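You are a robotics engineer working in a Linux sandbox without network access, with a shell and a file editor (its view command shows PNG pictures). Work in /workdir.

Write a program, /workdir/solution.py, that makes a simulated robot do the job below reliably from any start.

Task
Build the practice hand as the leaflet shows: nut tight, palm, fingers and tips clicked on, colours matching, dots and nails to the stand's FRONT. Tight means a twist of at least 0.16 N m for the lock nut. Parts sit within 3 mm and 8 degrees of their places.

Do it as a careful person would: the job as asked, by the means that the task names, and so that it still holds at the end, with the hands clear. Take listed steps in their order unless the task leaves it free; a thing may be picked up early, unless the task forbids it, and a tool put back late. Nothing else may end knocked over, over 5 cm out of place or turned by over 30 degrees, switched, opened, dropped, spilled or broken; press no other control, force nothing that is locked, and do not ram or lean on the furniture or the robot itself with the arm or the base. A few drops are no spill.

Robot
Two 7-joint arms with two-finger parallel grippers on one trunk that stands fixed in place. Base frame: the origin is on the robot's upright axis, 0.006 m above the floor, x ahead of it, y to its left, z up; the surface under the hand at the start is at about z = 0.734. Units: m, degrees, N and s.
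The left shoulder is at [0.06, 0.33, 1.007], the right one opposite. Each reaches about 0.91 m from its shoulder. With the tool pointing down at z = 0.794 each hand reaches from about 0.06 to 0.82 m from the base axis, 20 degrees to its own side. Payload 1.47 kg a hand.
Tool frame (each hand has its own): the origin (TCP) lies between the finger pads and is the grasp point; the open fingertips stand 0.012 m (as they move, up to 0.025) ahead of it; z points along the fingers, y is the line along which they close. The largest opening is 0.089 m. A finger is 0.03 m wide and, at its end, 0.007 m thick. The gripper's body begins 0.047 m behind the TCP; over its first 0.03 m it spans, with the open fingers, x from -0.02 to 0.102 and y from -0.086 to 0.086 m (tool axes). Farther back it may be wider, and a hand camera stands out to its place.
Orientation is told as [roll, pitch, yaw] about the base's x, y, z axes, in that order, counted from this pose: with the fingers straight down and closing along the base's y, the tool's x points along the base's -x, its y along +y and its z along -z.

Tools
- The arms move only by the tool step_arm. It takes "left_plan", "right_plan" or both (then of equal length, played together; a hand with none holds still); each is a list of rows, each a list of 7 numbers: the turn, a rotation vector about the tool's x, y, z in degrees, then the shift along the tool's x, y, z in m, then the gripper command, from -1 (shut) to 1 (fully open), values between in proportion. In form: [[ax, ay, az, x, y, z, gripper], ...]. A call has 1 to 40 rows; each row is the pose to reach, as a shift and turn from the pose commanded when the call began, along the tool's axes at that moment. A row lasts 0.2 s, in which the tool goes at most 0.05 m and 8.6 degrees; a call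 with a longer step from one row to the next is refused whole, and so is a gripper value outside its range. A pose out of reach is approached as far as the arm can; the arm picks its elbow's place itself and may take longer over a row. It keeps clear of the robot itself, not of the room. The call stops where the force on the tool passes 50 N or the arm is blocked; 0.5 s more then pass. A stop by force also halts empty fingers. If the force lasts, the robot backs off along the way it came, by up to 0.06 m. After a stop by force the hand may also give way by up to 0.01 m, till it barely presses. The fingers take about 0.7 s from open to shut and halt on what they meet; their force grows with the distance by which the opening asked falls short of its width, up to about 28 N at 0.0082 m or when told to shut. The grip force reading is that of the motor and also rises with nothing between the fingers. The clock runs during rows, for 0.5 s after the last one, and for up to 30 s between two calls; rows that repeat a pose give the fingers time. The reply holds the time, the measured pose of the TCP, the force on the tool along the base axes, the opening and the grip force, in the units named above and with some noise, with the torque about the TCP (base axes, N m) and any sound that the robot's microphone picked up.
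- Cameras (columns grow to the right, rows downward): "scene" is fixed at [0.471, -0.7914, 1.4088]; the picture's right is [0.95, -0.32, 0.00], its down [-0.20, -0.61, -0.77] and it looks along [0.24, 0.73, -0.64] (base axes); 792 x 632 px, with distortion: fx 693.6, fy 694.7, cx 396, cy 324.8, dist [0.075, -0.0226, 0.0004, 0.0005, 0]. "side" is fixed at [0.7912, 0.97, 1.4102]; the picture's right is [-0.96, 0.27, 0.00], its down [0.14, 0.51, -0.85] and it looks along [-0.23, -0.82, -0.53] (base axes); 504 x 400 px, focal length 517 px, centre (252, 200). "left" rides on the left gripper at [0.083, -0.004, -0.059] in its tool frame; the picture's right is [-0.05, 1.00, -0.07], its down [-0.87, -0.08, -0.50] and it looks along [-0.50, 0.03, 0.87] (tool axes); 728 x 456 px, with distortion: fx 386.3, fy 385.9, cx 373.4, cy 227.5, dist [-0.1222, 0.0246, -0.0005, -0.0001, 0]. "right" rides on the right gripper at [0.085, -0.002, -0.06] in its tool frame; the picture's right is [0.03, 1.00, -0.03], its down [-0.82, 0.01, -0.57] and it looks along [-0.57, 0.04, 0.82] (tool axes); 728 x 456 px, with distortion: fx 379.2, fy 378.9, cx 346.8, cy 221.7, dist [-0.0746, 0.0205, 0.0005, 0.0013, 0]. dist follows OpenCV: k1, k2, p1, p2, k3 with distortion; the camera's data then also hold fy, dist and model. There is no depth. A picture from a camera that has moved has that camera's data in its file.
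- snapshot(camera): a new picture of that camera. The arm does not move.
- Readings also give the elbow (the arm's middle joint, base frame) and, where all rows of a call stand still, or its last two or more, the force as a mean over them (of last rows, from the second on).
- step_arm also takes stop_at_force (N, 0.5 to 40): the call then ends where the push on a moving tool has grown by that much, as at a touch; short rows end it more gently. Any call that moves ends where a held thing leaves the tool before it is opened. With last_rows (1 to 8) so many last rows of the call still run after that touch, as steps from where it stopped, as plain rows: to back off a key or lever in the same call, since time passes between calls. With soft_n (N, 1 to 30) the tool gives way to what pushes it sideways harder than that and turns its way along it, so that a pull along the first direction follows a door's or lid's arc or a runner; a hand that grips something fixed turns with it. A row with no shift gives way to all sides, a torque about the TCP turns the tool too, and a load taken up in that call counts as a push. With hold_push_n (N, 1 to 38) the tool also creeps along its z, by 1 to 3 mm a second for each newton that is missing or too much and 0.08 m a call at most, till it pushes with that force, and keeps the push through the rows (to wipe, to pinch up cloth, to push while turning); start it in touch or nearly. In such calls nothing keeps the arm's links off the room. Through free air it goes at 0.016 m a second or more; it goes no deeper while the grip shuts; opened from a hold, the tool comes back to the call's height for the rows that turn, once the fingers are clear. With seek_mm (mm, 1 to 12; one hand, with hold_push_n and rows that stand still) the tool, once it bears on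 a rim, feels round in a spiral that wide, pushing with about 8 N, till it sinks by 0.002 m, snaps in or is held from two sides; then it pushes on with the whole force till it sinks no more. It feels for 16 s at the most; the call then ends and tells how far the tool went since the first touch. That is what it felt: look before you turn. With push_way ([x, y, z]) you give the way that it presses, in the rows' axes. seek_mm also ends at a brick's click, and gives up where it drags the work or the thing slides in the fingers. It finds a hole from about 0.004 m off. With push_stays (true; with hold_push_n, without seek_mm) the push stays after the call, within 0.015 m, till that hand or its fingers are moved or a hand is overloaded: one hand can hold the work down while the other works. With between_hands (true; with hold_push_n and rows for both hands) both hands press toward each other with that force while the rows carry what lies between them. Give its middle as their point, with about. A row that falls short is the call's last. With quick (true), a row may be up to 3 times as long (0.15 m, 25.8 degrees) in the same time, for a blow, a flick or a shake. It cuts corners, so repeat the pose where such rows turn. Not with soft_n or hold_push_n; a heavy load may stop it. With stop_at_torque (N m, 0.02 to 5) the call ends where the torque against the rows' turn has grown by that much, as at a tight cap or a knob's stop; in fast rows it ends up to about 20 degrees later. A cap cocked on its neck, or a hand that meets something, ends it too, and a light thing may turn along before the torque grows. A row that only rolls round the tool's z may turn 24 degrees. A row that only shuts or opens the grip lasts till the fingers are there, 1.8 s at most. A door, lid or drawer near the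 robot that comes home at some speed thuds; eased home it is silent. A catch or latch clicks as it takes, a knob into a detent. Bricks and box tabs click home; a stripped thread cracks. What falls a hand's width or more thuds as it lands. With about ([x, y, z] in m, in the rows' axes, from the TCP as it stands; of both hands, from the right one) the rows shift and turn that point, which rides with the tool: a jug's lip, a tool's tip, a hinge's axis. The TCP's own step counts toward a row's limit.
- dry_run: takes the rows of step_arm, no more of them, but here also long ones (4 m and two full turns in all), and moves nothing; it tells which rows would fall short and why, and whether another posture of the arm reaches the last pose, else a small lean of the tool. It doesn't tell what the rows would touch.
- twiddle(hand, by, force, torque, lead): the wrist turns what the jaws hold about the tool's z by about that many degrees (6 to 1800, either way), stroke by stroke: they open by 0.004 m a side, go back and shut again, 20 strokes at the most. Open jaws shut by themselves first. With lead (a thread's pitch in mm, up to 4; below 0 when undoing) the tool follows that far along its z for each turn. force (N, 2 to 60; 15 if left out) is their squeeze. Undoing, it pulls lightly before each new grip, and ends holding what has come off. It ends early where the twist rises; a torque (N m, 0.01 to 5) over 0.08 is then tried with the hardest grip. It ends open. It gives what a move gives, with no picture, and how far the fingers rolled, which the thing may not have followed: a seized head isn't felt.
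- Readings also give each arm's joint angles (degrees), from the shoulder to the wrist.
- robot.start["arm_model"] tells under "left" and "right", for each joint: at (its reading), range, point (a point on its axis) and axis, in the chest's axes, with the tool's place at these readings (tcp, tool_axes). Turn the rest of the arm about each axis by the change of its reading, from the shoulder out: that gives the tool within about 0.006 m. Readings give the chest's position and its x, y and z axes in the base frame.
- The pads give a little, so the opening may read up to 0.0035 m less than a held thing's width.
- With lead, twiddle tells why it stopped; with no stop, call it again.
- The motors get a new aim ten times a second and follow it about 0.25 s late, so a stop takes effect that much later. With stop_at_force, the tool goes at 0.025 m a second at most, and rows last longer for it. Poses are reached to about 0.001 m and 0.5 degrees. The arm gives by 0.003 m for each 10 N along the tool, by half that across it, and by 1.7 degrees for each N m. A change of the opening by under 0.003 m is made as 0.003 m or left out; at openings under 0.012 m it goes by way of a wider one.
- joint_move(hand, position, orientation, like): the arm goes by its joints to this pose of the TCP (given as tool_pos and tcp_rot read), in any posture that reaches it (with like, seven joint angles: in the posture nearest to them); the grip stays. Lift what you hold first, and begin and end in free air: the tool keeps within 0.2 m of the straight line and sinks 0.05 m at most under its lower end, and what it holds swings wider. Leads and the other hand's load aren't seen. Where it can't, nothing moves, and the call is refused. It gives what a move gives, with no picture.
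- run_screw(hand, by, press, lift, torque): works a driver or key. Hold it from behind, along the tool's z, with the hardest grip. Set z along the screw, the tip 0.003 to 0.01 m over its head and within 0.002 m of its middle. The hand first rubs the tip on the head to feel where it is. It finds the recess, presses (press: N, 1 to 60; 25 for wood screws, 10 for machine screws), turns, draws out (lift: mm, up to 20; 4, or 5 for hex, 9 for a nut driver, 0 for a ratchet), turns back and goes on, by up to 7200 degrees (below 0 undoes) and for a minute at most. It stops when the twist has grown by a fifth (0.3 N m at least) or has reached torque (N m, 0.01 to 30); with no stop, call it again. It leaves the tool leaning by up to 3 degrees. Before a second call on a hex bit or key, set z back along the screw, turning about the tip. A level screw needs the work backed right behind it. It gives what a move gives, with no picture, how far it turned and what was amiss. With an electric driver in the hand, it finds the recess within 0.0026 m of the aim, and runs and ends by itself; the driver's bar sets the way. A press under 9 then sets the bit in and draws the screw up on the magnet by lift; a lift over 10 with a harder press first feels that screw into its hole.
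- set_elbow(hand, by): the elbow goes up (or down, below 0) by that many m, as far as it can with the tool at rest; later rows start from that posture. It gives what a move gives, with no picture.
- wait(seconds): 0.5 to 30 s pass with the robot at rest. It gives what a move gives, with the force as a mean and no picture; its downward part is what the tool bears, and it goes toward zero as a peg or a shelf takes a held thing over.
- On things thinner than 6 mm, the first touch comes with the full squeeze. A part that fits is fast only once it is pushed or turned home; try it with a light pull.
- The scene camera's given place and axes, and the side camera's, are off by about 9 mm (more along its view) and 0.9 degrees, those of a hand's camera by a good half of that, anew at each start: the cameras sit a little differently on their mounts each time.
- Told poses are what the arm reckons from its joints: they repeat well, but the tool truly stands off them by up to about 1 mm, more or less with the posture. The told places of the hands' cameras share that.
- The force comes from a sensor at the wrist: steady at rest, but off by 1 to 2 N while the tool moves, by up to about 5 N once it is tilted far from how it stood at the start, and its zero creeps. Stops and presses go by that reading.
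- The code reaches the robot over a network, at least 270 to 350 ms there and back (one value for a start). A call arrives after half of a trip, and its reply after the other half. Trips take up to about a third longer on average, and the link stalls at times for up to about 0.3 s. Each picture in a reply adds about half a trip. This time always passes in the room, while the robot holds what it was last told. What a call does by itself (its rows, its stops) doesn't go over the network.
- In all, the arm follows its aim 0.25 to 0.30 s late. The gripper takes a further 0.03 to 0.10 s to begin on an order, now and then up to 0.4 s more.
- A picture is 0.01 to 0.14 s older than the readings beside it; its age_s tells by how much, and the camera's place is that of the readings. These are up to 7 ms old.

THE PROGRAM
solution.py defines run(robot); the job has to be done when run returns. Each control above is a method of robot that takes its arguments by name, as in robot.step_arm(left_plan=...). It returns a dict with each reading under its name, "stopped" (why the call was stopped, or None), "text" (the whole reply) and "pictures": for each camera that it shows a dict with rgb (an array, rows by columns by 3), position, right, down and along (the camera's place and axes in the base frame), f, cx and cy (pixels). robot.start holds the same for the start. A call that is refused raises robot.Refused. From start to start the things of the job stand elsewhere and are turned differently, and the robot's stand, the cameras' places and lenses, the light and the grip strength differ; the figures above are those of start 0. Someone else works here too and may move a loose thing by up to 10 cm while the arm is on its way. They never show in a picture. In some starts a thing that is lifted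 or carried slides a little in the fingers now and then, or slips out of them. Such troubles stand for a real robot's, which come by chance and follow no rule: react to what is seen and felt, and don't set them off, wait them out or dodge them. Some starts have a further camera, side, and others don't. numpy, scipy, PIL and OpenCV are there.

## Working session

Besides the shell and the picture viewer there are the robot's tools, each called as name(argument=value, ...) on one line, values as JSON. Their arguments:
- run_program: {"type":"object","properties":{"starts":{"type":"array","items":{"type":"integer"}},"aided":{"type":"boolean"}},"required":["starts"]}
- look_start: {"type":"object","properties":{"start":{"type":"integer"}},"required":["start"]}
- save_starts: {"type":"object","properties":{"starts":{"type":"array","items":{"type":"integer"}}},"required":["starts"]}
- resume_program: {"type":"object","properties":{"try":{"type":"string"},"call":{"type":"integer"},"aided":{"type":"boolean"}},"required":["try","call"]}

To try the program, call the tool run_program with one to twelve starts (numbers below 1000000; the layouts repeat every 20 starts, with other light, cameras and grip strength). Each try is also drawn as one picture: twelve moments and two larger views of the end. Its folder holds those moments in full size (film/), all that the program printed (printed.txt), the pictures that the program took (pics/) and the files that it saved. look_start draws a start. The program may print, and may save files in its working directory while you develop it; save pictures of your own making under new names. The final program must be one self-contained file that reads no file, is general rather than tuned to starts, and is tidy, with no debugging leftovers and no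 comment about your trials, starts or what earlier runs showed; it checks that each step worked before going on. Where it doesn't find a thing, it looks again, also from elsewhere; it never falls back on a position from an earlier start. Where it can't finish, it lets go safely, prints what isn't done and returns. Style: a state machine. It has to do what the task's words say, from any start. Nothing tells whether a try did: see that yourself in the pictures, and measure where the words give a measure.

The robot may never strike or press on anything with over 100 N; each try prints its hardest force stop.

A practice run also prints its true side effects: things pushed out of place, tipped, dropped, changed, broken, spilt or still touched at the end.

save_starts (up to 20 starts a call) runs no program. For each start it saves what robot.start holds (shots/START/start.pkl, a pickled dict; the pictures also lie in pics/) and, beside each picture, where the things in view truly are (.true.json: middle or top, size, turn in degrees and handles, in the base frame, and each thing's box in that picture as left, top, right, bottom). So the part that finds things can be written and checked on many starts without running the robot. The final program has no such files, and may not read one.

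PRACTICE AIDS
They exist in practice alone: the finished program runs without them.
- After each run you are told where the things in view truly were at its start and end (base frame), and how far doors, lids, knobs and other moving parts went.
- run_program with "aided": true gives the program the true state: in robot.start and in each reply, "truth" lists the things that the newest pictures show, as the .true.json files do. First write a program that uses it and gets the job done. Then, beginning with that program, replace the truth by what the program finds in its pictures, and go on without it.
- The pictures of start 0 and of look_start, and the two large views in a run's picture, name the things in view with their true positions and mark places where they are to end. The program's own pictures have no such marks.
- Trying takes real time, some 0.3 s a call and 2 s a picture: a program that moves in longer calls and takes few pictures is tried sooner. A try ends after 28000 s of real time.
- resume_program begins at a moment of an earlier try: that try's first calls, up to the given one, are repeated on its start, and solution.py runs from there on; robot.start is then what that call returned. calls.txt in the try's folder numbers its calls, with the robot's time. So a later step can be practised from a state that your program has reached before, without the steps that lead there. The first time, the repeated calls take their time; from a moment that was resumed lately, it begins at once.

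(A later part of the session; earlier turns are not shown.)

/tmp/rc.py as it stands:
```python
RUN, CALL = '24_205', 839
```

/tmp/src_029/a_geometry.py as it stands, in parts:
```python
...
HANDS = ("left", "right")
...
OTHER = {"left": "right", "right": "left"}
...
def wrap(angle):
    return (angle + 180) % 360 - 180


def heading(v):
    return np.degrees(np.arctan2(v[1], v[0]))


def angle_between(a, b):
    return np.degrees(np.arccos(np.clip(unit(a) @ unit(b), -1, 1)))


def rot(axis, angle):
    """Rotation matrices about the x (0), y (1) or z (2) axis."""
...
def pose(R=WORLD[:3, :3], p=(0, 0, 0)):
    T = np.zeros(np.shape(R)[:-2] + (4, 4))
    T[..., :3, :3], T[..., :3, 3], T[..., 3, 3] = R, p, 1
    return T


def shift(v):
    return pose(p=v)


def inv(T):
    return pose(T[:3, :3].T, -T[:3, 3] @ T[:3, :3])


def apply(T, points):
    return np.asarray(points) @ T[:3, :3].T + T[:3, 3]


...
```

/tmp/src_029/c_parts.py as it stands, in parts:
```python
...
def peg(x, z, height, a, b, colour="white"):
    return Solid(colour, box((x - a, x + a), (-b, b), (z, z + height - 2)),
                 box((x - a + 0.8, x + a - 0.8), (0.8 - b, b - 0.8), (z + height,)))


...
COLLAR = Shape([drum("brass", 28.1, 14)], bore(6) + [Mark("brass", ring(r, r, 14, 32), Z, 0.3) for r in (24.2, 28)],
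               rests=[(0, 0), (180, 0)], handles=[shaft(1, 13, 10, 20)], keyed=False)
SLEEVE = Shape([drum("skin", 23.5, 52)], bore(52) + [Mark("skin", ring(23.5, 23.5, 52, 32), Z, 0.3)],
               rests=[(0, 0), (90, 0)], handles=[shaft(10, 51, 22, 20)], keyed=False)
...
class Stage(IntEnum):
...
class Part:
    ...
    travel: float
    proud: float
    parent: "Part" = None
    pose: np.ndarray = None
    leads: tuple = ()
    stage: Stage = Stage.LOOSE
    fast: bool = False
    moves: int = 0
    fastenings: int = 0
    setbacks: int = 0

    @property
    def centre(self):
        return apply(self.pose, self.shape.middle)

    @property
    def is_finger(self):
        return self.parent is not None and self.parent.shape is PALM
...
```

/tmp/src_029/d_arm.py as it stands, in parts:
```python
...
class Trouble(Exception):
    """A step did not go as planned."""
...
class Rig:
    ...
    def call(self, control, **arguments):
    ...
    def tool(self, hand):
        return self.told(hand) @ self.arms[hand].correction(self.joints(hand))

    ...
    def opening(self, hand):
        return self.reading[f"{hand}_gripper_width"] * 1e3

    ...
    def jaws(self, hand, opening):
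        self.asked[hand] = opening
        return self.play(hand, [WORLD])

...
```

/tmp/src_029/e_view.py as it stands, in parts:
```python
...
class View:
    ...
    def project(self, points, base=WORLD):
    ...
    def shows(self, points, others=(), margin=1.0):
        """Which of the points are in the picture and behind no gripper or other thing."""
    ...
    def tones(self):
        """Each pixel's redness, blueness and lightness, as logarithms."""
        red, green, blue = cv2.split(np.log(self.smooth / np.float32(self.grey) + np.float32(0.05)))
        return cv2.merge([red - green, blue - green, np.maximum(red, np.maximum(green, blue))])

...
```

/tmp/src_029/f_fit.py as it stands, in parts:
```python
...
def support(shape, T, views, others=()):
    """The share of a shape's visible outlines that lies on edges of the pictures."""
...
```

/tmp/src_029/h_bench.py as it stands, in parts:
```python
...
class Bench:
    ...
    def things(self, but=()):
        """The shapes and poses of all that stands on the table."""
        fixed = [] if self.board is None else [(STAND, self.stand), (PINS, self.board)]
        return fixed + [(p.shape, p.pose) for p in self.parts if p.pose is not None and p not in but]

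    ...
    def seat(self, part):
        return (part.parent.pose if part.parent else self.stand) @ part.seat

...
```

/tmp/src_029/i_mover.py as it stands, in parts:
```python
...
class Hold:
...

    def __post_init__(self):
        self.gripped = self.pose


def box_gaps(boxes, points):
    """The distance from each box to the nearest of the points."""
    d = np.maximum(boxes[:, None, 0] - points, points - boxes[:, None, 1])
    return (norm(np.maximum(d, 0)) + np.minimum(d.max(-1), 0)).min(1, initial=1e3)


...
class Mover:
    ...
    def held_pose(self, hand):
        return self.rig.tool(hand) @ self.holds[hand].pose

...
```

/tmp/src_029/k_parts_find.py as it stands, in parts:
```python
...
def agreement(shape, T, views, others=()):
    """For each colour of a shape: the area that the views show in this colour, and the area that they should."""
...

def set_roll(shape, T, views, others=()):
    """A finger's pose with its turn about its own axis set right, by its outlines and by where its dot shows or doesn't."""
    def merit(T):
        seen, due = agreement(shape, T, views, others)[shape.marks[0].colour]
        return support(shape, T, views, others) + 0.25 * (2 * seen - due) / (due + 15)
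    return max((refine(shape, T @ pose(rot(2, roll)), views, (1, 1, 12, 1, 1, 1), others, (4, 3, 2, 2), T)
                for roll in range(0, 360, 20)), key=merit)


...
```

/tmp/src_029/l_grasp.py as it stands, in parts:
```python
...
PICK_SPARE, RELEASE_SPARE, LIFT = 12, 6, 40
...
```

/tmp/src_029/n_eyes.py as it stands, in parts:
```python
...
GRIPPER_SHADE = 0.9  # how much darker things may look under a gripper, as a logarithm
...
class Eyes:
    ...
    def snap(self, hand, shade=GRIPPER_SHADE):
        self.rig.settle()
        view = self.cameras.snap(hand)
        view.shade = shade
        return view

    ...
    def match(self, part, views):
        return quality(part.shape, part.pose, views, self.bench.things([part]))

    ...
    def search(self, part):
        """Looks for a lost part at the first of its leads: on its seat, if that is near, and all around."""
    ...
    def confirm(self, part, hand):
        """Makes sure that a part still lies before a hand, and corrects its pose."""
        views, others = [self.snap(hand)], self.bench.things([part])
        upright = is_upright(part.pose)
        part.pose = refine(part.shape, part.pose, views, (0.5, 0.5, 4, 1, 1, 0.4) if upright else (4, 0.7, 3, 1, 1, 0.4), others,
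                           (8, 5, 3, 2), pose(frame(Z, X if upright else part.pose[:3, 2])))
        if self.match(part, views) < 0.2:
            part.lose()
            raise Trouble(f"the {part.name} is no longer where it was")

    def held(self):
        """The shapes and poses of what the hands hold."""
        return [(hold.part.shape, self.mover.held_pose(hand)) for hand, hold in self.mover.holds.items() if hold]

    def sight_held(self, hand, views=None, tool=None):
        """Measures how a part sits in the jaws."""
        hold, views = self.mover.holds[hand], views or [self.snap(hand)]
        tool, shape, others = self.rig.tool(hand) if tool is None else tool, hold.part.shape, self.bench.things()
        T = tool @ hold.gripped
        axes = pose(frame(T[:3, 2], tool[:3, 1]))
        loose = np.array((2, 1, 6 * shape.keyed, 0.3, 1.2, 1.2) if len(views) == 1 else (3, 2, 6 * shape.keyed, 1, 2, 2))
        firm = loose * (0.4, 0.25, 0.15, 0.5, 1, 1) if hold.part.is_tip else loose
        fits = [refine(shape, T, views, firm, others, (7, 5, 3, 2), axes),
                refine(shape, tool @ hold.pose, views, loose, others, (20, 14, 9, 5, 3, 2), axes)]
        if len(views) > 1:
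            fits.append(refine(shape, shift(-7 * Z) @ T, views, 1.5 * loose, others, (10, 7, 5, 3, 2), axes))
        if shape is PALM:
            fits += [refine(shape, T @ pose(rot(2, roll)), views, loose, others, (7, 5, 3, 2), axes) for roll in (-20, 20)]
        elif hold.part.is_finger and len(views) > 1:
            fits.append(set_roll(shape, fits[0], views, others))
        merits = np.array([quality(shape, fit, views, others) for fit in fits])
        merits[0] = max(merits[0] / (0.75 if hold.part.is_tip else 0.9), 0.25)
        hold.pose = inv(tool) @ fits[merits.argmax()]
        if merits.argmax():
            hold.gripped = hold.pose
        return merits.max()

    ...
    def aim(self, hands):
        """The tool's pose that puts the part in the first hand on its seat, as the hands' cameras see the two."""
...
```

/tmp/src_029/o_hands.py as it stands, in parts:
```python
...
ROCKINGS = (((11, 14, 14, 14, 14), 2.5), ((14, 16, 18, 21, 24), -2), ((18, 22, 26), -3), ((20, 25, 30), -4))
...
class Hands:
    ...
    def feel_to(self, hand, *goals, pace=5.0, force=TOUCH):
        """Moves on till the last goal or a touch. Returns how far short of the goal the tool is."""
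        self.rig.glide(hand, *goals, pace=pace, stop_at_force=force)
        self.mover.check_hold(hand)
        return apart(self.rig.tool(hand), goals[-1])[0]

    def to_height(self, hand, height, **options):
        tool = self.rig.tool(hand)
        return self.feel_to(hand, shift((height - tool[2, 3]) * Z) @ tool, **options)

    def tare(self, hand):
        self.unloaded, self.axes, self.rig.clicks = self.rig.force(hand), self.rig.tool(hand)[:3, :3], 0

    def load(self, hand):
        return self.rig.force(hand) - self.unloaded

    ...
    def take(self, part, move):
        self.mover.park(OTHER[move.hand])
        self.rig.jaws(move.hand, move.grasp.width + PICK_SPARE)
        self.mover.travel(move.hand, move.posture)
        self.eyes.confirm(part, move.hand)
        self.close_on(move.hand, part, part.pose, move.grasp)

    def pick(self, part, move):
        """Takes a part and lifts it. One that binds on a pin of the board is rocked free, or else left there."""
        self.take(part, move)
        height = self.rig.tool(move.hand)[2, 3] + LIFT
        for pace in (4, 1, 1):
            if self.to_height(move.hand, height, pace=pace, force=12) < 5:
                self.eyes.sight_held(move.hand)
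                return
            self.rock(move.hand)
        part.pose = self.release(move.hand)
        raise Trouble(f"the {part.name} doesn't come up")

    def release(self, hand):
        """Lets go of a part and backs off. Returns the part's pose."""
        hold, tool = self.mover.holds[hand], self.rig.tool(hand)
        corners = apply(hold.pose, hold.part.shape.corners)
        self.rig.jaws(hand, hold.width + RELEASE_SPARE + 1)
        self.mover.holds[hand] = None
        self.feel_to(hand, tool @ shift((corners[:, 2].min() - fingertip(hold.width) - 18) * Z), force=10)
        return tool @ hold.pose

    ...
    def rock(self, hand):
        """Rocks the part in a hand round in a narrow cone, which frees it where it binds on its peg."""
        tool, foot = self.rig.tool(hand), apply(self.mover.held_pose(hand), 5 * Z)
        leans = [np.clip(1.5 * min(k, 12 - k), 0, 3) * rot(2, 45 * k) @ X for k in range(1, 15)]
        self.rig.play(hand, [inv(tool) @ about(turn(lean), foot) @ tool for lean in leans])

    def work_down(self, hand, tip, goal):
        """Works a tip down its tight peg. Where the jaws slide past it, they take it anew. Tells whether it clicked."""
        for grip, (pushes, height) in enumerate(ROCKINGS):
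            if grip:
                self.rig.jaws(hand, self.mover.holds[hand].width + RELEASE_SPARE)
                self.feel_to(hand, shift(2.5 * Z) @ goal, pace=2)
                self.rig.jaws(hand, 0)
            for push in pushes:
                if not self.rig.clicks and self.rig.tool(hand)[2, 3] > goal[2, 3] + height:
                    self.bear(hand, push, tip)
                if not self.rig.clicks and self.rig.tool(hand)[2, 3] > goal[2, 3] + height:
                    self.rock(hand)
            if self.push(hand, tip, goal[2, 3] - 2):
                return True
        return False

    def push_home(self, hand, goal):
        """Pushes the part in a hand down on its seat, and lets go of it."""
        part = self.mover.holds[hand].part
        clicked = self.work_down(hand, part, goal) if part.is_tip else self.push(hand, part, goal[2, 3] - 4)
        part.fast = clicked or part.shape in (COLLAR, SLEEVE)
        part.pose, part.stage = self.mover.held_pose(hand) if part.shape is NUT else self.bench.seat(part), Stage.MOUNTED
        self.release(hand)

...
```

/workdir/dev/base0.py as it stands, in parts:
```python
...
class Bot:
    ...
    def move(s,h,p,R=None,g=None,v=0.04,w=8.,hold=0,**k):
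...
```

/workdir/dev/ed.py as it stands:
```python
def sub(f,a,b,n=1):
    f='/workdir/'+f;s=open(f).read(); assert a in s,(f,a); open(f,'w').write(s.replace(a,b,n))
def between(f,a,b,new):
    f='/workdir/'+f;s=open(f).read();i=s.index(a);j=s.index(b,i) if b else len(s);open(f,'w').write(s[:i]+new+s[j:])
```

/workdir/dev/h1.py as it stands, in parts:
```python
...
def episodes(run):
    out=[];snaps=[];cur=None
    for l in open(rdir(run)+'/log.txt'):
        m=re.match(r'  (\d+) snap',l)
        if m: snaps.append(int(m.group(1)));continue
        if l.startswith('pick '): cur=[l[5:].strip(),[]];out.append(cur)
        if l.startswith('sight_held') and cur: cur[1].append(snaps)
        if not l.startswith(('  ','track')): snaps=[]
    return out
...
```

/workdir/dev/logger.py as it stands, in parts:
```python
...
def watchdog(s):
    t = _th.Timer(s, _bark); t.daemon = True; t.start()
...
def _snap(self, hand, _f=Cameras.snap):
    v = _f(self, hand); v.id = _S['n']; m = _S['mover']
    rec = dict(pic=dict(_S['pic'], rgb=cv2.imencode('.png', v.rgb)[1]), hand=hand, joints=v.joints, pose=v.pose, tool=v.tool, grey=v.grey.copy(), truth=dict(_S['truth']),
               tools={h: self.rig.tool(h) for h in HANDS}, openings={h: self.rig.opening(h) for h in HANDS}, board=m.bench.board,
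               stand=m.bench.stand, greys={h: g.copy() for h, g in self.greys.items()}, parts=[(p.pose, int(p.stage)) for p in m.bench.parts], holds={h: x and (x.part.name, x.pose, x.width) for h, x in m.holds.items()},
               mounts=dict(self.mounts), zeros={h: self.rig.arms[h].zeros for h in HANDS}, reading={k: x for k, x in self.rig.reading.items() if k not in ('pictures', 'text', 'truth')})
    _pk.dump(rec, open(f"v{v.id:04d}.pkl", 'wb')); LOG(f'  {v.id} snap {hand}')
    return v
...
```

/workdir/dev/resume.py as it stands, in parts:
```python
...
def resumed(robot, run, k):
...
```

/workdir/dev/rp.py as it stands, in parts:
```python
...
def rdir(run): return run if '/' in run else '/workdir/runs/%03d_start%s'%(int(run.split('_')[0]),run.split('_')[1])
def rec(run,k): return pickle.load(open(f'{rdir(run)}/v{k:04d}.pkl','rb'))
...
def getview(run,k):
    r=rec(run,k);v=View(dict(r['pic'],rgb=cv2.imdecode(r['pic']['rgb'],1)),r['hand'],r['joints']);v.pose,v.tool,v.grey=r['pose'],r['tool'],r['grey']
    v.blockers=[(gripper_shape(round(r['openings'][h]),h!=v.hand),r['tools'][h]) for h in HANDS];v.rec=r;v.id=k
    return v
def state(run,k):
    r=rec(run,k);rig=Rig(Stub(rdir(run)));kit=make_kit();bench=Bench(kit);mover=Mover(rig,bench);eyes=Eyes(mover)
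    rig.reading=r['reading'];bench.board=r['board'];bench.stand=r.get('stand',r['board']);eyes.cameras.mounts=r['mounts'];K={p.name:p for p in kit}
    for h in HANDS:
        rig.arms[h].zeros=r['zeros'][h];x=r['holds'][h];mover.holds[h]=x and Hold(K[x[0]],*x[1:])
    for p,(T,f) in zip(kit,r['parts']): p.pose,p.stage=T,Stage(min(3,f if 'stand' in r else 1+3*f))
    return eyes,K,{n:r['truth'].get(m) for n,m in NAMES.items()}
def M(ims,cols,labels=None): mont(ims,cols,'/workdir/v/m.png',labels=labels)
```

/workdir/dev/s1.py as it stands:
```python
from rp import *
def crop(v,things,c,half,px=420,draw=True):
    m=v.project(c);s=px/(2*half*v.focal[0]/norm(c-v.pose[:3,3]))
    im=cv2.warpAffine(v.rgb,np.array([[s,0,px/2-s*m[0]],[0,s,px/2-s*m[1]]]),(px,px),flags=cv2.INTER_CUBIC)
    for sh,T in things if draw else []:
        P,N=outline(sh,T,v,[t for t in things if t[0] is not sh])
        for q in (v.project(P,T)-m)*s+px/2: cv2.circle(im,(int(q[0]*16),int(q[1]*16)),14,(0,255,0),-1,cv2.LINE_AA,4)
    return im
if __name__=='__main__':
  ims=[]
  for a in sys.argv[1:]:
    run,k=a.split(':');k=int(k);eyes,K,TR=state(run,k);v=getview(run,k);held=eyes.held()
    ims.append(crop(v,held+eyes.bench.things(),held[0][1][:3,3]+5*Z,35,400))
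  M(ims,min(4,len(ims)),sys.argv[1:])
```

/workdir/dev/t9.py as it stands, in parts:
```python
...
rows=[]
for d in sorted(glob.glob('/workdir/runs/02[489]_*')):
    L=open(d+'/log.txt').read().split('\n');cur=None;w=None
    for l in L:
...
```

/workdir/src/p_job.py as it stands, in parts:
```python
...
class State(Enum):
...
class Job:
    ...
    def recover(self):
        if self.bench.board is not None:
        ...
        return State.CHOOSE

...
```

View /workdir/v/m.png

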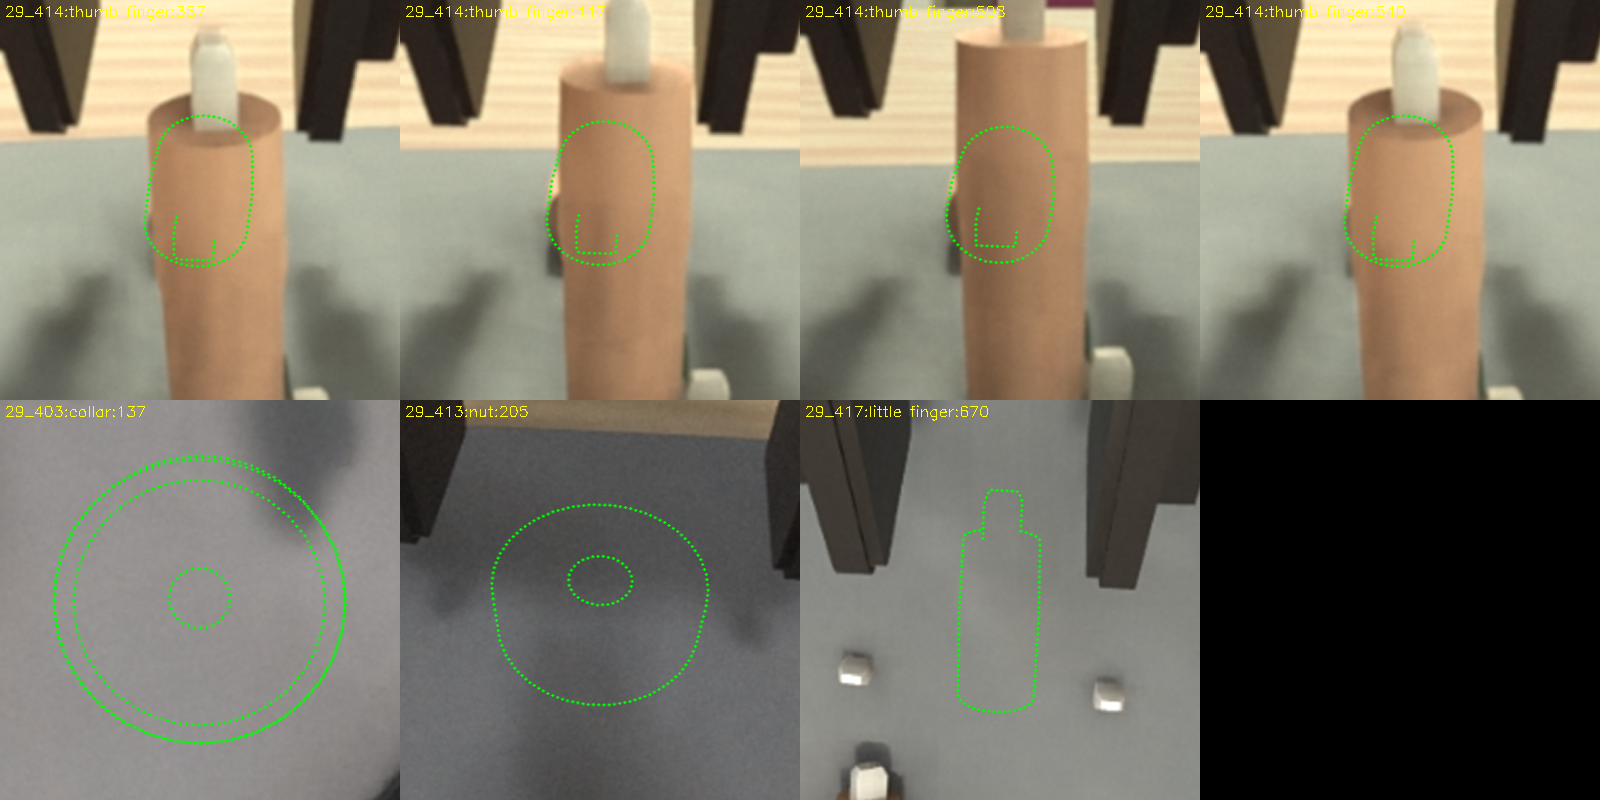

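```bash
cd /workdir/dev && cat > c10.py <<'E'
from s1 import *
import re
out=[]
for d in sorted(glob.glob('/workdir/runs/02[89]_*')):
    L=open(d+'/log.txt').read().split('\n')
    for a,b in zip(L,L[1:]):
        m=re.match(r'confirm \(\d+s\) (.*) q([\d.]+)',b)
        if m:
            k=int(a.split()[0]);eyes,K,TR=state(d,k);v=getview(d,k);p=K[m[1]]
            out.append((round(float(v.shows(apply(p.pose,p.shape.sketch),eyes.bench.things([p])).mean()),2),float(m[2]),m[1],d[-3:],k))
print(len(out),sorted(out)[:12]);print(sorted(out,key=lambda o:o[1])[:8])
E
timeout 500 python c10.py & cat > t10.py <<'E'
from s1 import *
import re
out=[]
for d in sorted(glob.glob('/workdir/runs/02[489]_*')):
    L=open(d+'/log.txt').read().split('\n');cur=None
    for l in L:
        m=re.match(r'plan \(\d+s\) (\w+ tip): (\w+) merit ([-\d.]+) th([-\d]+) ph([-\d]+) w([\d.]+).*seats=True',l)
        if l.startswith('plan'): cur=m
        if not cur: continue
        m=re.match(r'  (\d+) snap',l)
        if m: k=int(m[1])
        if l.startswith('aim'):
            r=rec(d,k);h=cur[2];T=r['tools'][h];t=r['truth'][NAMES[cur[1]]];P=T@r['holds'][h][1]
            f=lambda a:(a+90)%180-90
            out.append((cur[1],f(int(cur[5])),int(cur[4]),round(f(heading(T[:3,1])-90-heading(P[:3,0]))),round(f(heading(T[:3,1])-90-t['yaw'])),round(r['holds'][h][2],1),round(r['openings'][h],1),float(cur[6]),d[-11:].replace('start','')));cur=None
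for o in sorted(out,key=lambda o:(o[0],abs(o[1]),o[6])):
    if 0<abs(o[1])<35: print('%s plan %d th %d | est %d true %d | w %.1f -> %.1f model %.1f %s'%o)
for n in sorted({o[0] for o in out}):
    z=[o for o in out if o[0]==n and o[1]==0];print(n,'flat',sorted(o[6] for o in z),'true',[o[4] for o in z],'est',[o[3] for o in z])
E
timeout 500 python t10.py > /tmp/t10.txt; wait; cat /tmp/t10.txt
```

```text
547 [(0.02, 0.49, 'thumb finger', '414', 570), (0.15, 0.81, 'middle finger', '308', 622), (0.36, 0.71, 'index finger', '301', 502), (0.47, 0.7, 'index finger', '401', 542), (0.49, 0.68, 'thumb finger', '300', 431), (0.56, 0.74, 'thumb finger', '400', 422), (0.77, 0.88, 'thumb finger', '403', 484), (0.87, 0.75, 'palm', '410', 323), (0.88, 0.79, 'palm', '312', 322), (0.9, 0.69, 'palm', '401', 373), (0.91, 0.75, 'palm', '315', 350), (0.91, 0.76, 'palm', '401', 338)]
[(1.0, 0.23, 'collar', '318', 88), (1.0, 0.3, 'collar', '411', 89), (1.0, 0.32, 'collar', '401', 94), (1.0, 0.37, 'little tip', '300', 1612), (1.0, 0.39, 'collar', '410', 91), (1.0, 0.48, 'collar', '400', 93), (1.0, 0.49, 'thumb tip', '315', 796), (0.02, 0.49, 'thumb finger', '414', 570)]
index tip plan 10 th -35 | est 7 true 3 | w 16.5 -> 15.9 model 16.4 28_318
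index tip plan 10 th -35 | est 10 true 9 | w 16.8 -> 16.3 model 16.4 24_203
index tip plan -10 th 45 | est -10 true -8 | w 16.3 -> 16.3 model 16.4 28_304
index tip plan -10 th 45 | est -10 true -8 | w 16.3 -> 16.3 model 16.4 29_401
index tip plan 10 th 35 | est 10 true 7 | w 16.3 -> 16.3 model 16.4 29_409
index tip plan -10 th 50 | est -10 true -9 | w 16.9 -> 16.4 model 16.4 28_301
index tip plan 10 th -35 | est 10 true 7 | w 16.4 -> 16.4 model 16.4 29_403
index tip plan 10 th -35 | est 10 true 5 | w 16.5 -> 16.5 model 16.4 29_417
index tip plan 20 th 40 | est 20 true 13 | w 17.0 -> 16.7 model 16.8 28_306
index tip plan 20 th -20 | est 20 true 18 | w 17.0 -> 17.0 model 16.8 29_408
index tip plan 20 th -25 | est 20 true 17 | w 17.2 -> 17.2 model 16.8 24_212
index tip plan 20 th -25 | est 20 true 22 | w 17.2 -> 17.2 model 16.8 24_217
index tip plan -20 th 50 | est -20 true -17 | w 17.2 -> 17.2 model 16.8 28_316
index tip plan 20 th -20 | est 20 true 19 | w 17.3 -> 17.3 model 16.8 29_414
index tip plan 30 th -20 | est 30 true 30 | w 17.6 -> 17.2 model 17.2 28_305
index tip plan 30 th -20 | est 29 true 27 | w 17.7 -> 17.3 model 17.2 24_213
little tip plan 10 th 60 | est 10 true 2 | w 14.1 -> 14.1 model 14.7 29_401
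little tip plan 10 th 60 | est 10 true 2 | w 14.4 -> 14.4 model 14.7 29_401
little tip plan 10 th 20 | est 10 true 8 | w 15.0 -> 14.7 model 14.7 28_319
little tip plan 10 th -15 | est 9 true 10 | w 15.2 -> 14.8 model 14.7 24_217
little tip plan 10 th -10 | est 10 true 10 | w 15.2 -> 15.2 model 14.7 24_209
little tip plan 10 th -20 | est 10 true 10 | w 15.2 -> 15.2 model 14.7 29_410
little tip plan 20 th -20 | est 20 true 20 | w 14.7 -> 14.7 model 15.1 28_307
little tip plan 20 th -20 | est 20 true 22 | w 15.5 -> 15.5 model 15.1 24_210
little tip plan 20 th -15 | est 16 true 21 | w 15.7 -> 15.7 model 15.1 28_318
middle tip plan -10 th 45 | est -10 true -2 | w 16.0 -> 16.0 model 16.8 28_300
middle tip plan 10 th 50 | est 10 true 2 | w 16.0 -> 16.0 model 16.8 28_316
middle tip plan -10 th 45 | est -4 true -3 | w 16.4 -> 16.4 model 16.8 24_210
middle tip plan 10 th 50 | est 10 true 8 | w 16.7 -> 16.7 model 16.8 24_204
middle tip plan -10 th 45 | est -10 true -7 | w 16.7 -> 16.7 model 16.8 24_211
middle tip plan 10 th 50 | est 10 true 8 | w 16.7 -> 16.7 model 16.8 28_306
middle tip plan -10 th 45 | est -10 true -9 | w 16.7 -> 16.7 model 16.8 29_411
middle tip plan 10 th 50 | est 9 true 7 | w 16.8 -> 16.8 model 16.8 28_304
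middle tip plan -10 th 50 | est -10 true -8 | w 16.8 -> 16.8 model 16.8 28_307
middle tip plan 10 th 50 | est 10 true 9 | w 16.8 -> 16.8 model 16.8 28_319
middle tip plan 10 th 50 | est 10 true 8 | w 16.8 -> 16.8 model 16.8 29_400
ring tip plan 10 th 60 | est 10 true 5 | w 16.4 -> 15.5 model 16.1 29_403
ring tip plan 10 th 60 | est 4 true 3 | w 15.6 -> 15.6 model 16.1 24_203
ring tip plan -10 th 30 | est -10 true -6 | w 16.0 -> 16.0 model 16.1 28_300
ring tip plan -10 th -30 | est -10 true -9 | w 16.4 -> 16.0 model 16.1 29_400
ring tip plan 10 th -15 | est 8 true 10 | w 16.4 -> 16.4 model 16.1 24_217
ring tip plan 10 th -10 | est 10 true 12 | w 16.5 -> 16.5 model 16.1 29_413
ring tip plan 10 th 5 | est 10 true 9 | w 16.6 -> 16.6 model 16.1 29_414
ring tip plan 30 th -10 | est 33 true 30 | w 17.2 -> 17.2 model 16.9 24_209
thumb tip plan -10 th 50 | est -10 true -3 | w 18.9 -> 18.3 model 18.9 29_408
thumb tip plan -10 th 60 | est -10 true -4 | w 18.9 -> 18.4 model 18.9 24_205
thumb tip plan -10 th 50 | est -10 true -3 | w 18.4 -> 18.4 model 18.9 28_305
thumb tip plan -10 th 50 | est -10 true -4 | w 18.9 -> 18.4 model 18.9 28_312
thumb tip plan -10 th 50 | est -10 true -3 | w 18.4 -> 18.4 model 18.9 29_417
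thumb tip plan -10 th 50 | est -10 true -3 | w 18.5 -> 18.5 model 18.9 24_212
thumb tip plan -10 th 50 | est -10 true -3 | w 18.5 -> 18.5 model 18.9 24_217
thumb tip plan -10 th 50 | est -10 true -7 | w 19.2 -> 18.8 model 18.9 29_409
thumb tip plan -10 th 60 | est -10 true -7 | w 19.2 -> 18.9 model 18.9 28_307
thumb tip plan -10 th 50 | est -10 true -9 | w 19.1 -> 19.1 model 18.9 24_213
thumb tip plan -10 th 50 | est -10 true -10 | w 19.2 -> 19.2 model 18.9 24_203
thumb tip plan -20 th 60 | est -20 true -3 | w 19.5 -> 18.3 model 19.5 29_416
thumb tip plan -20 th 60 | est -20 true -15 | w 19.6 -> 19.6 model 19.5 28_316
thumb tip plan -20 th 60 | est -26 true -19 | w 20.0 -> 19.7 model 19.5 28_318
thumb tip plan 20 th 10 | est 21 true 18 | w 20.4 -> 20.4 model 19.5 24_214
index tip flat [15.5, 15.6, 15.6, 15.6, 15.7, 15.7, 15.9, 15.9, 16.0, 16.0, 16.0, 16.1, 16.1, 16.1] true [1, 1, -1, 0, 0, -1, 0, 0, 2, -1, 1, 0, -1, 0] est [-7, 0, 0, 0, 0, 0, 0, 0, 0, 0, 0, 0, 0, 0]
little tip flat [13.9, 13.9, 13.9, 13.9, 14.0, 14.0, 14.0, 14.0, 14.0, 14.1, 14.1, 14.1, 14.1, 14.1, 14.1, 14.3, 14.4, 14.4] true [1, -1, 0, 1, -1, 0, 1, -1, 1, 1, 1, -1, 0, -1, -2, -1, 0, -1] est [1, 0, 0, 0, 0, 0, 0, 0, 11, 0, 0, 0, 0, 0, 0, 0, 0, 0]
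middle tip flat [15.8, 15.9, 15.9, 16.0, 16.0, 16.0, 16.0, 16.1, 16.1, 16.1, 16.3, 16.3, 16.4, 16.4, 16.4, 16.4, 16.5] true [0, 0, 0, 1, 1, 0, 0, 1, 0, 0, 1, -1, 2, 0, -1, -1, 0] est [0, 1, 0, 0, 1, -1, 0, 0, 0, 0, 0, 0, 0, 0, -1, 0, 0]
ring tip flat [15.1, 15.1, 15.2, 15.2, 15.4, 15.5, 15.5, 15.5, 15.6, 15.6, 15.6, 15.6, 15.6, 15.6, 15.6, 15.7, 15.7, 15.7, 15.7] true [-1, -1, 0, 0, -1, 0, -1, 0, 0, 0, -1, -1, 1, 1, 1, 1, 0, 0, 0] est [-3, 0, 6, 0, 0, 0, -5, -3, 0, -4, 0, 0, 0, 0, 0, 0, -4, 0, -5]
thumb tip flat [17.8, 17.9, 18.0, 18.0, 18.0, 18.1, 18.1, 18.2, 18.2, 18.3, 18.4, 18.4, 18.4, 18.4, 18.4, 18.4, 18.5, 18.5, 18.5] true [0, -1, 0, 0, -1, -1, 0, 0, 0, 0, -1, -1, 0, 0, 0, 1, 1, -1, -1] est [0, 0, 0, 0, 0, 0, 0, 0, 0, 0, 0, 0, 0, 0, 0, 0, 0, 0, 0]
```

```bash
cd /workdir/dev && grep -H "can't be lined" ../runs/02[89]_*/log.txt | cut -c1-120; cat > c11.py <<'E'
from s1 import *
import re
ims=[];lab=[]
for run in ['28_308','29_402','29_416']:
    L=open(rdir(run)+'/log.txt').read()
    k=int(re.search(r"n(\d+): the .* can't be lined",L)[1])
    eyes,K,TR=state(run,k);(shape,T),=eyes.held()
    for j in (k-1,k):
        v=getview(run,j);v.shade=GRIPPER_SHADE;c=apply(T,shape.marks[0].middle);u,w=v.project(c).round().astype(int)
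        print(run,j,{c:x.round() for c,x in agreement(shape,T,[v],eyes.bench.things()).items()},v.tones[w,u],v.rgb[w,u],v.grey)
        ims.append(crop(v,[(shape,T)],c,25,400));lab.append(f'{run}:{j}')
M(ims,4,lab)
E
timeout 100 python c11.py
```

```text
../runs/028_start304/log.txt:!! put_on [middle finger] n771: the middle finger can't be lined up in this grip
../runs/028_start308/log.txt:!! put_on [thumb finger] n475: the thumb finger can't be lined up in this grip
../runs/029_start402/log.txt:!! put_on [thumb finger] n447: the thumb finger can't be lined up in this grip
../runs/029_start416/log.txt:!! put_on [index finger] n570: the index finger can't be lined up in this grip
28_308 474 {'skin': array([482., 962.]), 'white': array([238., 337.]), 'red': array([0., 0.]), 'hole': array([0., 0.])} [ 0.27 -0.31  0.3 ] [201 143 102] [154.77 145.69 144.21]
28_308 475 {'skin': array([272., 386.]), 'white': array([0., 0.]), 'red': array([0., 0.]), 'hole': array([0., 0.])} [ 0.15 -0.05 -1.19] [38 33 27] [151.4  151.45 135.09]
29_402 446 {'skin': array([  0., 536.]), 'white': array([136., 174.]), 'red': array([0., 0.]), 'hole': array([0., 0.])} [ 0.09 -0.11  0.31] [180 161 141] [137.16 134.36 131.92]
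29_402 447 {'skin': array([305., 339.]), 'white': array([0., 0.]), 'red': array([0., 0.]), 'hole': array([0., 0.])} [ 0.38 -0.04 -1.1 ] [38 25 21] [143.52 141.07 124.41]
29_416 569 {'skin': array([968., 968.]), 'white': array([152., 164.]), 'pink': array([0., 0.]), 'hole': array([0., 0.])} [ 0.25 -0.14  0.57] [195 161 136] [112.78 120.83 117.93]
29_416 570 {'skin': array([395., 395.]), 'white': array([0., 0.]), 'pink': array([14., 41.]), 'hole': array([0., 0.])} [0.74 0.29 0.03] [122  52  72] [122.42 117.19 116.78]
```

View /workdir/v/m.png

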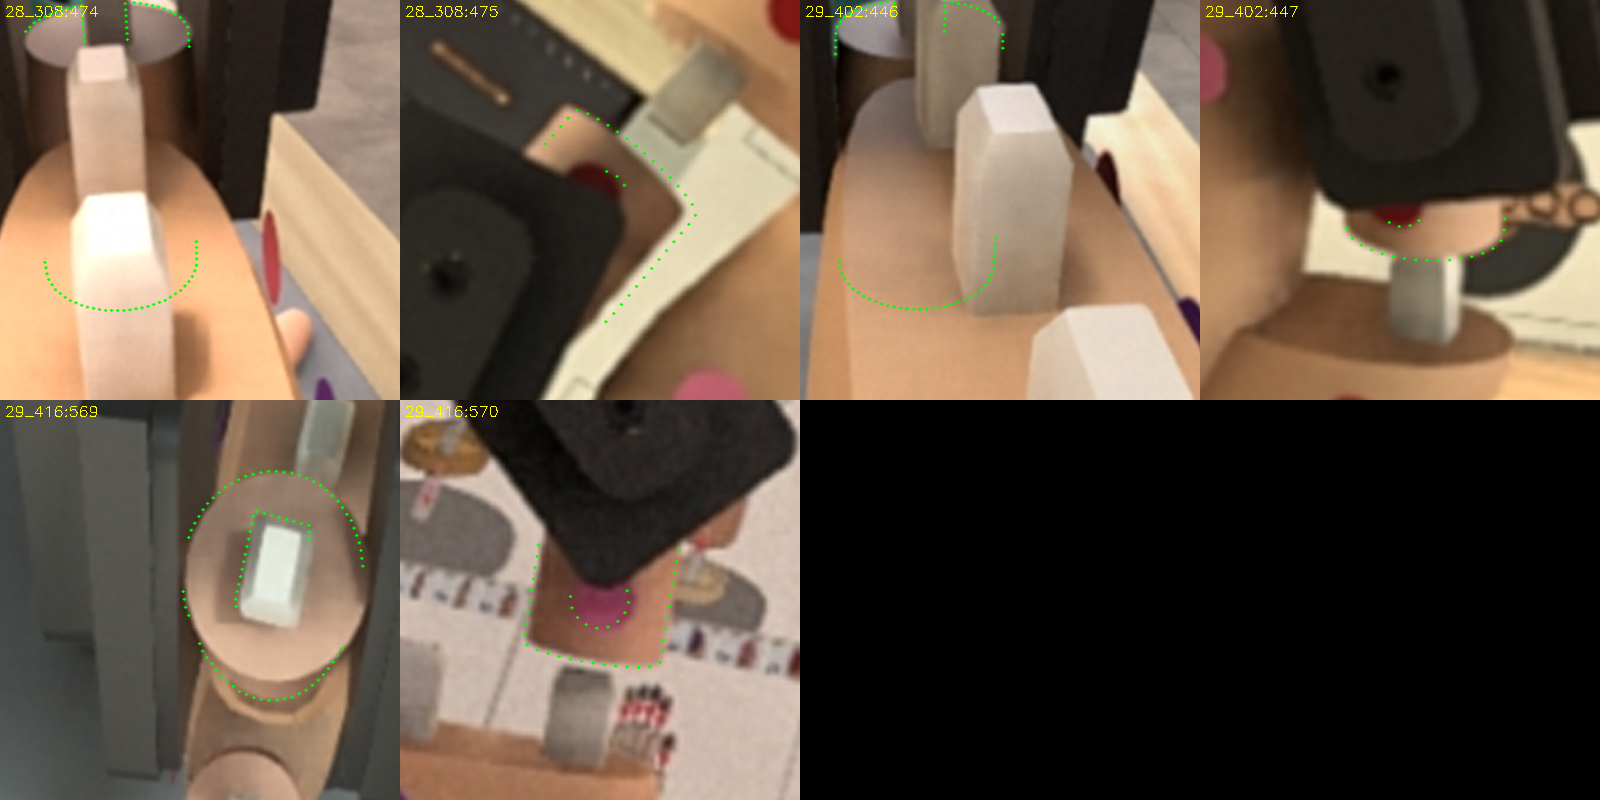

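```bash
cd /workdir/dev && python - <<'E'
from ed import *
sub('src/k_parts_find.py','''    """A finger's pose with its turn about its own axis set right, by its outlines and by where its dot shows or doesn't."""
    def merit(T):
        seen, due = agreement(shape, T, views, others)[shape.marks[0].colour]
        return support(shape, T, views, others) + 0.25 * (2 * seen - due) / (due + 15)
''','''    """A finger's pose with its turn about its own axis set right, by its outlines and by where its dot shows or doesn't."""
    def merit(fit):
        seen, due = agreement(shape, fit, views, others)[shape.marks[0].colour]
        return support(shape, fit, views, others) + 0.25 * (2 * seen - due) / (due + 15) + trust * fit[:3, 0] @ T[:3, 0]
''')
sub('src/k_parts_find.py','def set_roll(shape, T, views, others=()):','def set_roll(shape, T, views, others, trust=0.0):')
sub('src/n_eyes.py','set_roll(shape, fits[0], views, others)','set_roll(shape, fits[0], views, others, trust=0.04)')
sub('src/n_eyes.py','''        """Makes sure that a part still lies before a hand, and corrects its pose."""
        views, others = [self.snap(hand)], self.bench.things([part])
''','''        """Makes sure that a part still lies before a hand, and corrects its pose. If another hides it, the jaws will tell."""
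        views, others = [self.snap(hand)], self.bench.things([part])
        if views[0].shows(apply(part.pose, part.shape.sketch), others).mean() < 0.15:
            return
''')
sub('src/i_mover.py','''    def __post_init__(self):
        self.gripped = self.pose
''','''    def __post_init__(self):
        self.gripped = self.pose

    def squared(self, T, opening):
        """A pose in the jaws, set right where the opening shows that a tip has rolled till its nail lies flat on a pad."""
        askew = wrap(2 * heading(T[1, 1::-1])) / 2
        flat = self.part.is_tip and abs(askew) < 28 and opening < np.ptp(self.part.shape.corners[:, 1])
        return T @ pose(rot(2, flat * (np.clip(askew, -3, 3) - askew)))
''')
sub('src/n_eyes.py','''        T = tool @ hold.gripped
''','''        T = tool @ hold.squared(hold.gripped, self.rig.opening(hand))
''')
sub('src/n_eyes.py','''        hold.pose = inv(tool) @ fits[merits.argmax()]
''','''        hold.pose = hold.squared(inv(tool) @ fits[merits.argmax()], self.rig.opening(hand))
''')
between('src/o_hands.py','    def pick(self, part, move):','    def release(self, hand):','''    def lift(self, hand, force):
        """Lifts the part in a hand, and rocks it where it binds. Tells whether it came up."""
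        height = self.rig.tool(hand)[2, 3] + LIFT
        for pace in (4, 1, 1):
            if self.to_height(hand, height, pace=pace, force=force) < 5:
                self.eyes.sight_held(hand)
                return True
            self.rock(hand)
        return False

    def pick(self, part, move):
        self.take(part, move)
        if not self.lift(move.hand, 12):
            part.pose = self.release(move.hand)
            raise Trouble(f"the {part.name} doesn't come up")

''')
between('src/o_hands.py','    def work_down(self, hand, tip, goal):','            for push in pushes:','''    def regrip(self, hand, goal):
        self.rig.jaws(hand, self.mover.holds[hand].width + RELEASE_SPARE)
        self.feel_to(hand, shift(2.5 * Z) @ goal, pace=2)
        self.rig.jaws(hand, 0)

    def work_down(self, hand, tip, goal):
        """Works a tip down its tight peg. Where the jaws slide past it, they take it anew. Tells whether it clicked."""
        for grip, (pushes, height) in enumerate(ROCKINGS):
            if grip:
                self.regrip(hand, goal)
''')
sub('src/o_hands.py','''        """Pushes the part in a hand down on its seat, and lets go of it."""
''','''        """Pushes the part in a hand down on its seat, and lets go of it. A tip that jams is pulled off for a new attempt."""
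''')
sub('src/o_hands.py','''        part.fast = clicked or part.shape in (COLLAR, SLEEVE)
''','''        if part.is_tip and not clicked and part.jams < 2:
            part.jams += 1
            self.regrip(hand, goal)
            if self.lift(hand, 6):
                raise Trouble(f"the {part.name} jammed on its peg")
        part.fast = clicked or part.shape in (COLLAR, SLEEVE)
''')
sub('src/c_parts.py','''    fastenings: int = 0
''','''    jams: int = 0
    fastenings: int = 0
''')
E
cat > e23.py <<'E'


def run(robot):
    watchdog(1800); job, K = resumed(robot, RUN, 967); H = job.hands; rig = H.rig; _S['n'] = CALL
    r = _pk.load(open('/workdir/runs/029_start416/v0967.pkl', 'rb'))
    goal = pose(r['tools']['right'][:3, :3], [732.2, 62, 941.3]); p = job.part = K['thumb tip']; _S['aim'] = job.bench.seat(p)
    rig.call('wait', seconds=1); H.tare('right')
    wd = H.work_down; H.work_down = lambda *a: False
    try: H.push_home('right', goal)
    except Trouble as e: print(e)
    H.work_down = wd; p.setbacks = 1
    job.recover()
    f = job.choose
    job.choose = lambda: State.FINISH if p.stage is Stage.CHECKED or p.setbacks > 4 else f()
    job.run()
E
./R.sh 29_416 1027 e23.py
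cat > t11.py <<'E'
from s1 import *
for a in sys.argv[1:]:
    run,k=a.split(':');k=int(k);eyes,K,TR=state(run,k);h=next(h for h in HANDS if eyes.mover.holds[h]);hold=eyes.mover.holds[h];p=hold.part
    vs={}
    for j in (k-1,k): v=getview(run,j);v.shade=GRIPPER_SHADE;vs[v.hand]=v
    eyes.snap=lambda h:vs[h]
    try: eyes.aim([h,OTHER[h]])
    except Trouble as e: print(e)
    T=eyes.mover.held_pose(h);print(a,p.name,round(heading(T[:3,0])),round(angle_between(T[:3,2],Z),1),'true',TR[p.name]['yaw'],TR[p.name]['tilt'])
E
timeout 200 python t11.py 29_416:921 29_416:570 29_402:447 28_308:475
```

```text
2747 solution.py
29_416:921 thumb tip -104 5.7 true -104.0 7
the index finger doesn't show its colour to the front
29_416:570 index finger -87 1.5 true -86.0 1
29_402:447 thumb finger -94 0.6 true -87.0 0
28_308:475 thumb finger -95 0.7 true -96.0 1
```

resume_program(try="029_start416", call=1027, aided=true)

```text
start 416: the program ran to its end; ended at 2123 s after 96 calls; force stops 0; side effects: none; picture: runs/030_start416/film.png
truly, at the start (base frame, m): wrist collar middle [0.58, 0.204, 0.747], turned 162.0 degrees; wrist sleeve middle [0.586, -0.057, 0.762], turned -124.0 degrees; lock nut middle [0.648, 0.402, 0.75], turned 12.0 degrees; practice palm middle [0.804, -0.033, 0.795], turned -80.0 degrees; practice thumb middle [0.582, 0.342, 0.746], turned 66.0 degrees; practice index finger middle [0.761, 0.469, 0.771], turned -1.0 degrees; practice middle finger middle [0.77, 0.25, 0.776], turned 178.0 degrees; practice ring finger middle [0.762, 0.428, 0.773], turned 41.0 degrees; practice little finger middle [0.768, 0.305, 0.765], turned 118.0 degrees; red nail fingertip middle [0.74, -0.179, 0.753], turned 9.0 degrees; pink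 nail fingertip middle [0.578, -0.124, 0.744], turned 34.0 degrees; purple nail fingertip middle [0.613, 0.068, 0.752], turned -156.0 degrees; teal nail fingertip middle [0.846, -0.066, 0.751], turned -176.0 degrees; yellow nail fingertip middle [0.749, -0.222, 0.75], turned -146.0 degrees; practice hand stand middle [0.734, 0.138, 0.798], turned -88.0 degrees; practice hand board middle [0.744, 0.139, 0.743], turned -88.0 degrees
truly, at the end (base frame, m): wrist collar middle [0.736, 0.138, 0.771], turned -133.0 degrees; wrist sleeve middle [0.735, 0.138, 0.796], turned -96.0 degrees; lock nut middle [0.735, 0.138, 0.828], turned -83.0 degrees; practice palm middle [0.735, 0.124, 0.887], turned -91.0 degrees; practice thumb middle [0.735, 0.077, 0.899], turned -90.0 degrees; practice index finger middle [0.735, 0.103, 0.953], turned -90.0 degrees; practice middle finger middle [0.735, 0.126, 0.958], turned -92.0 degrees; practice ring finger middle [0.736, 0.149, 0.955], turned -92.0 degrees; practice little finger middle [0.736, 0.172, 0.947], turned -89.0 degrees; red nail fingertip middle [0.734, 0.076, 0.927], turned -94.0 degrees; pink nail fingertip middle [0.578, -0.124, 0.744], turned 34.0 degrees; purple nail fingertip middle [0.612, 0.069, 0.752], turned -156.0 degrees; teal nail fingertip middle [0.845, -0.066, 0.751], turned -176.0 degrees; yellow nail fingertip middle [0.748, -0.221, 0.75], turned -146.0 degrees; guest towel middle [0.704, -0.444, 0.756], its own corners [[0.658, -0.397, 0.738], [0.72, -0.457, 0.742], [0.787, -0.54, 0.741], [0.751, -0.335, 0.741]], 35% lying open
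the thumb tip jammed on its peg
Not done: collar, sleeve, nut, palm, thumb finger, index finger, middle finger, ring finger, little finger, index tip, middle tip, ring tip, little tip
```

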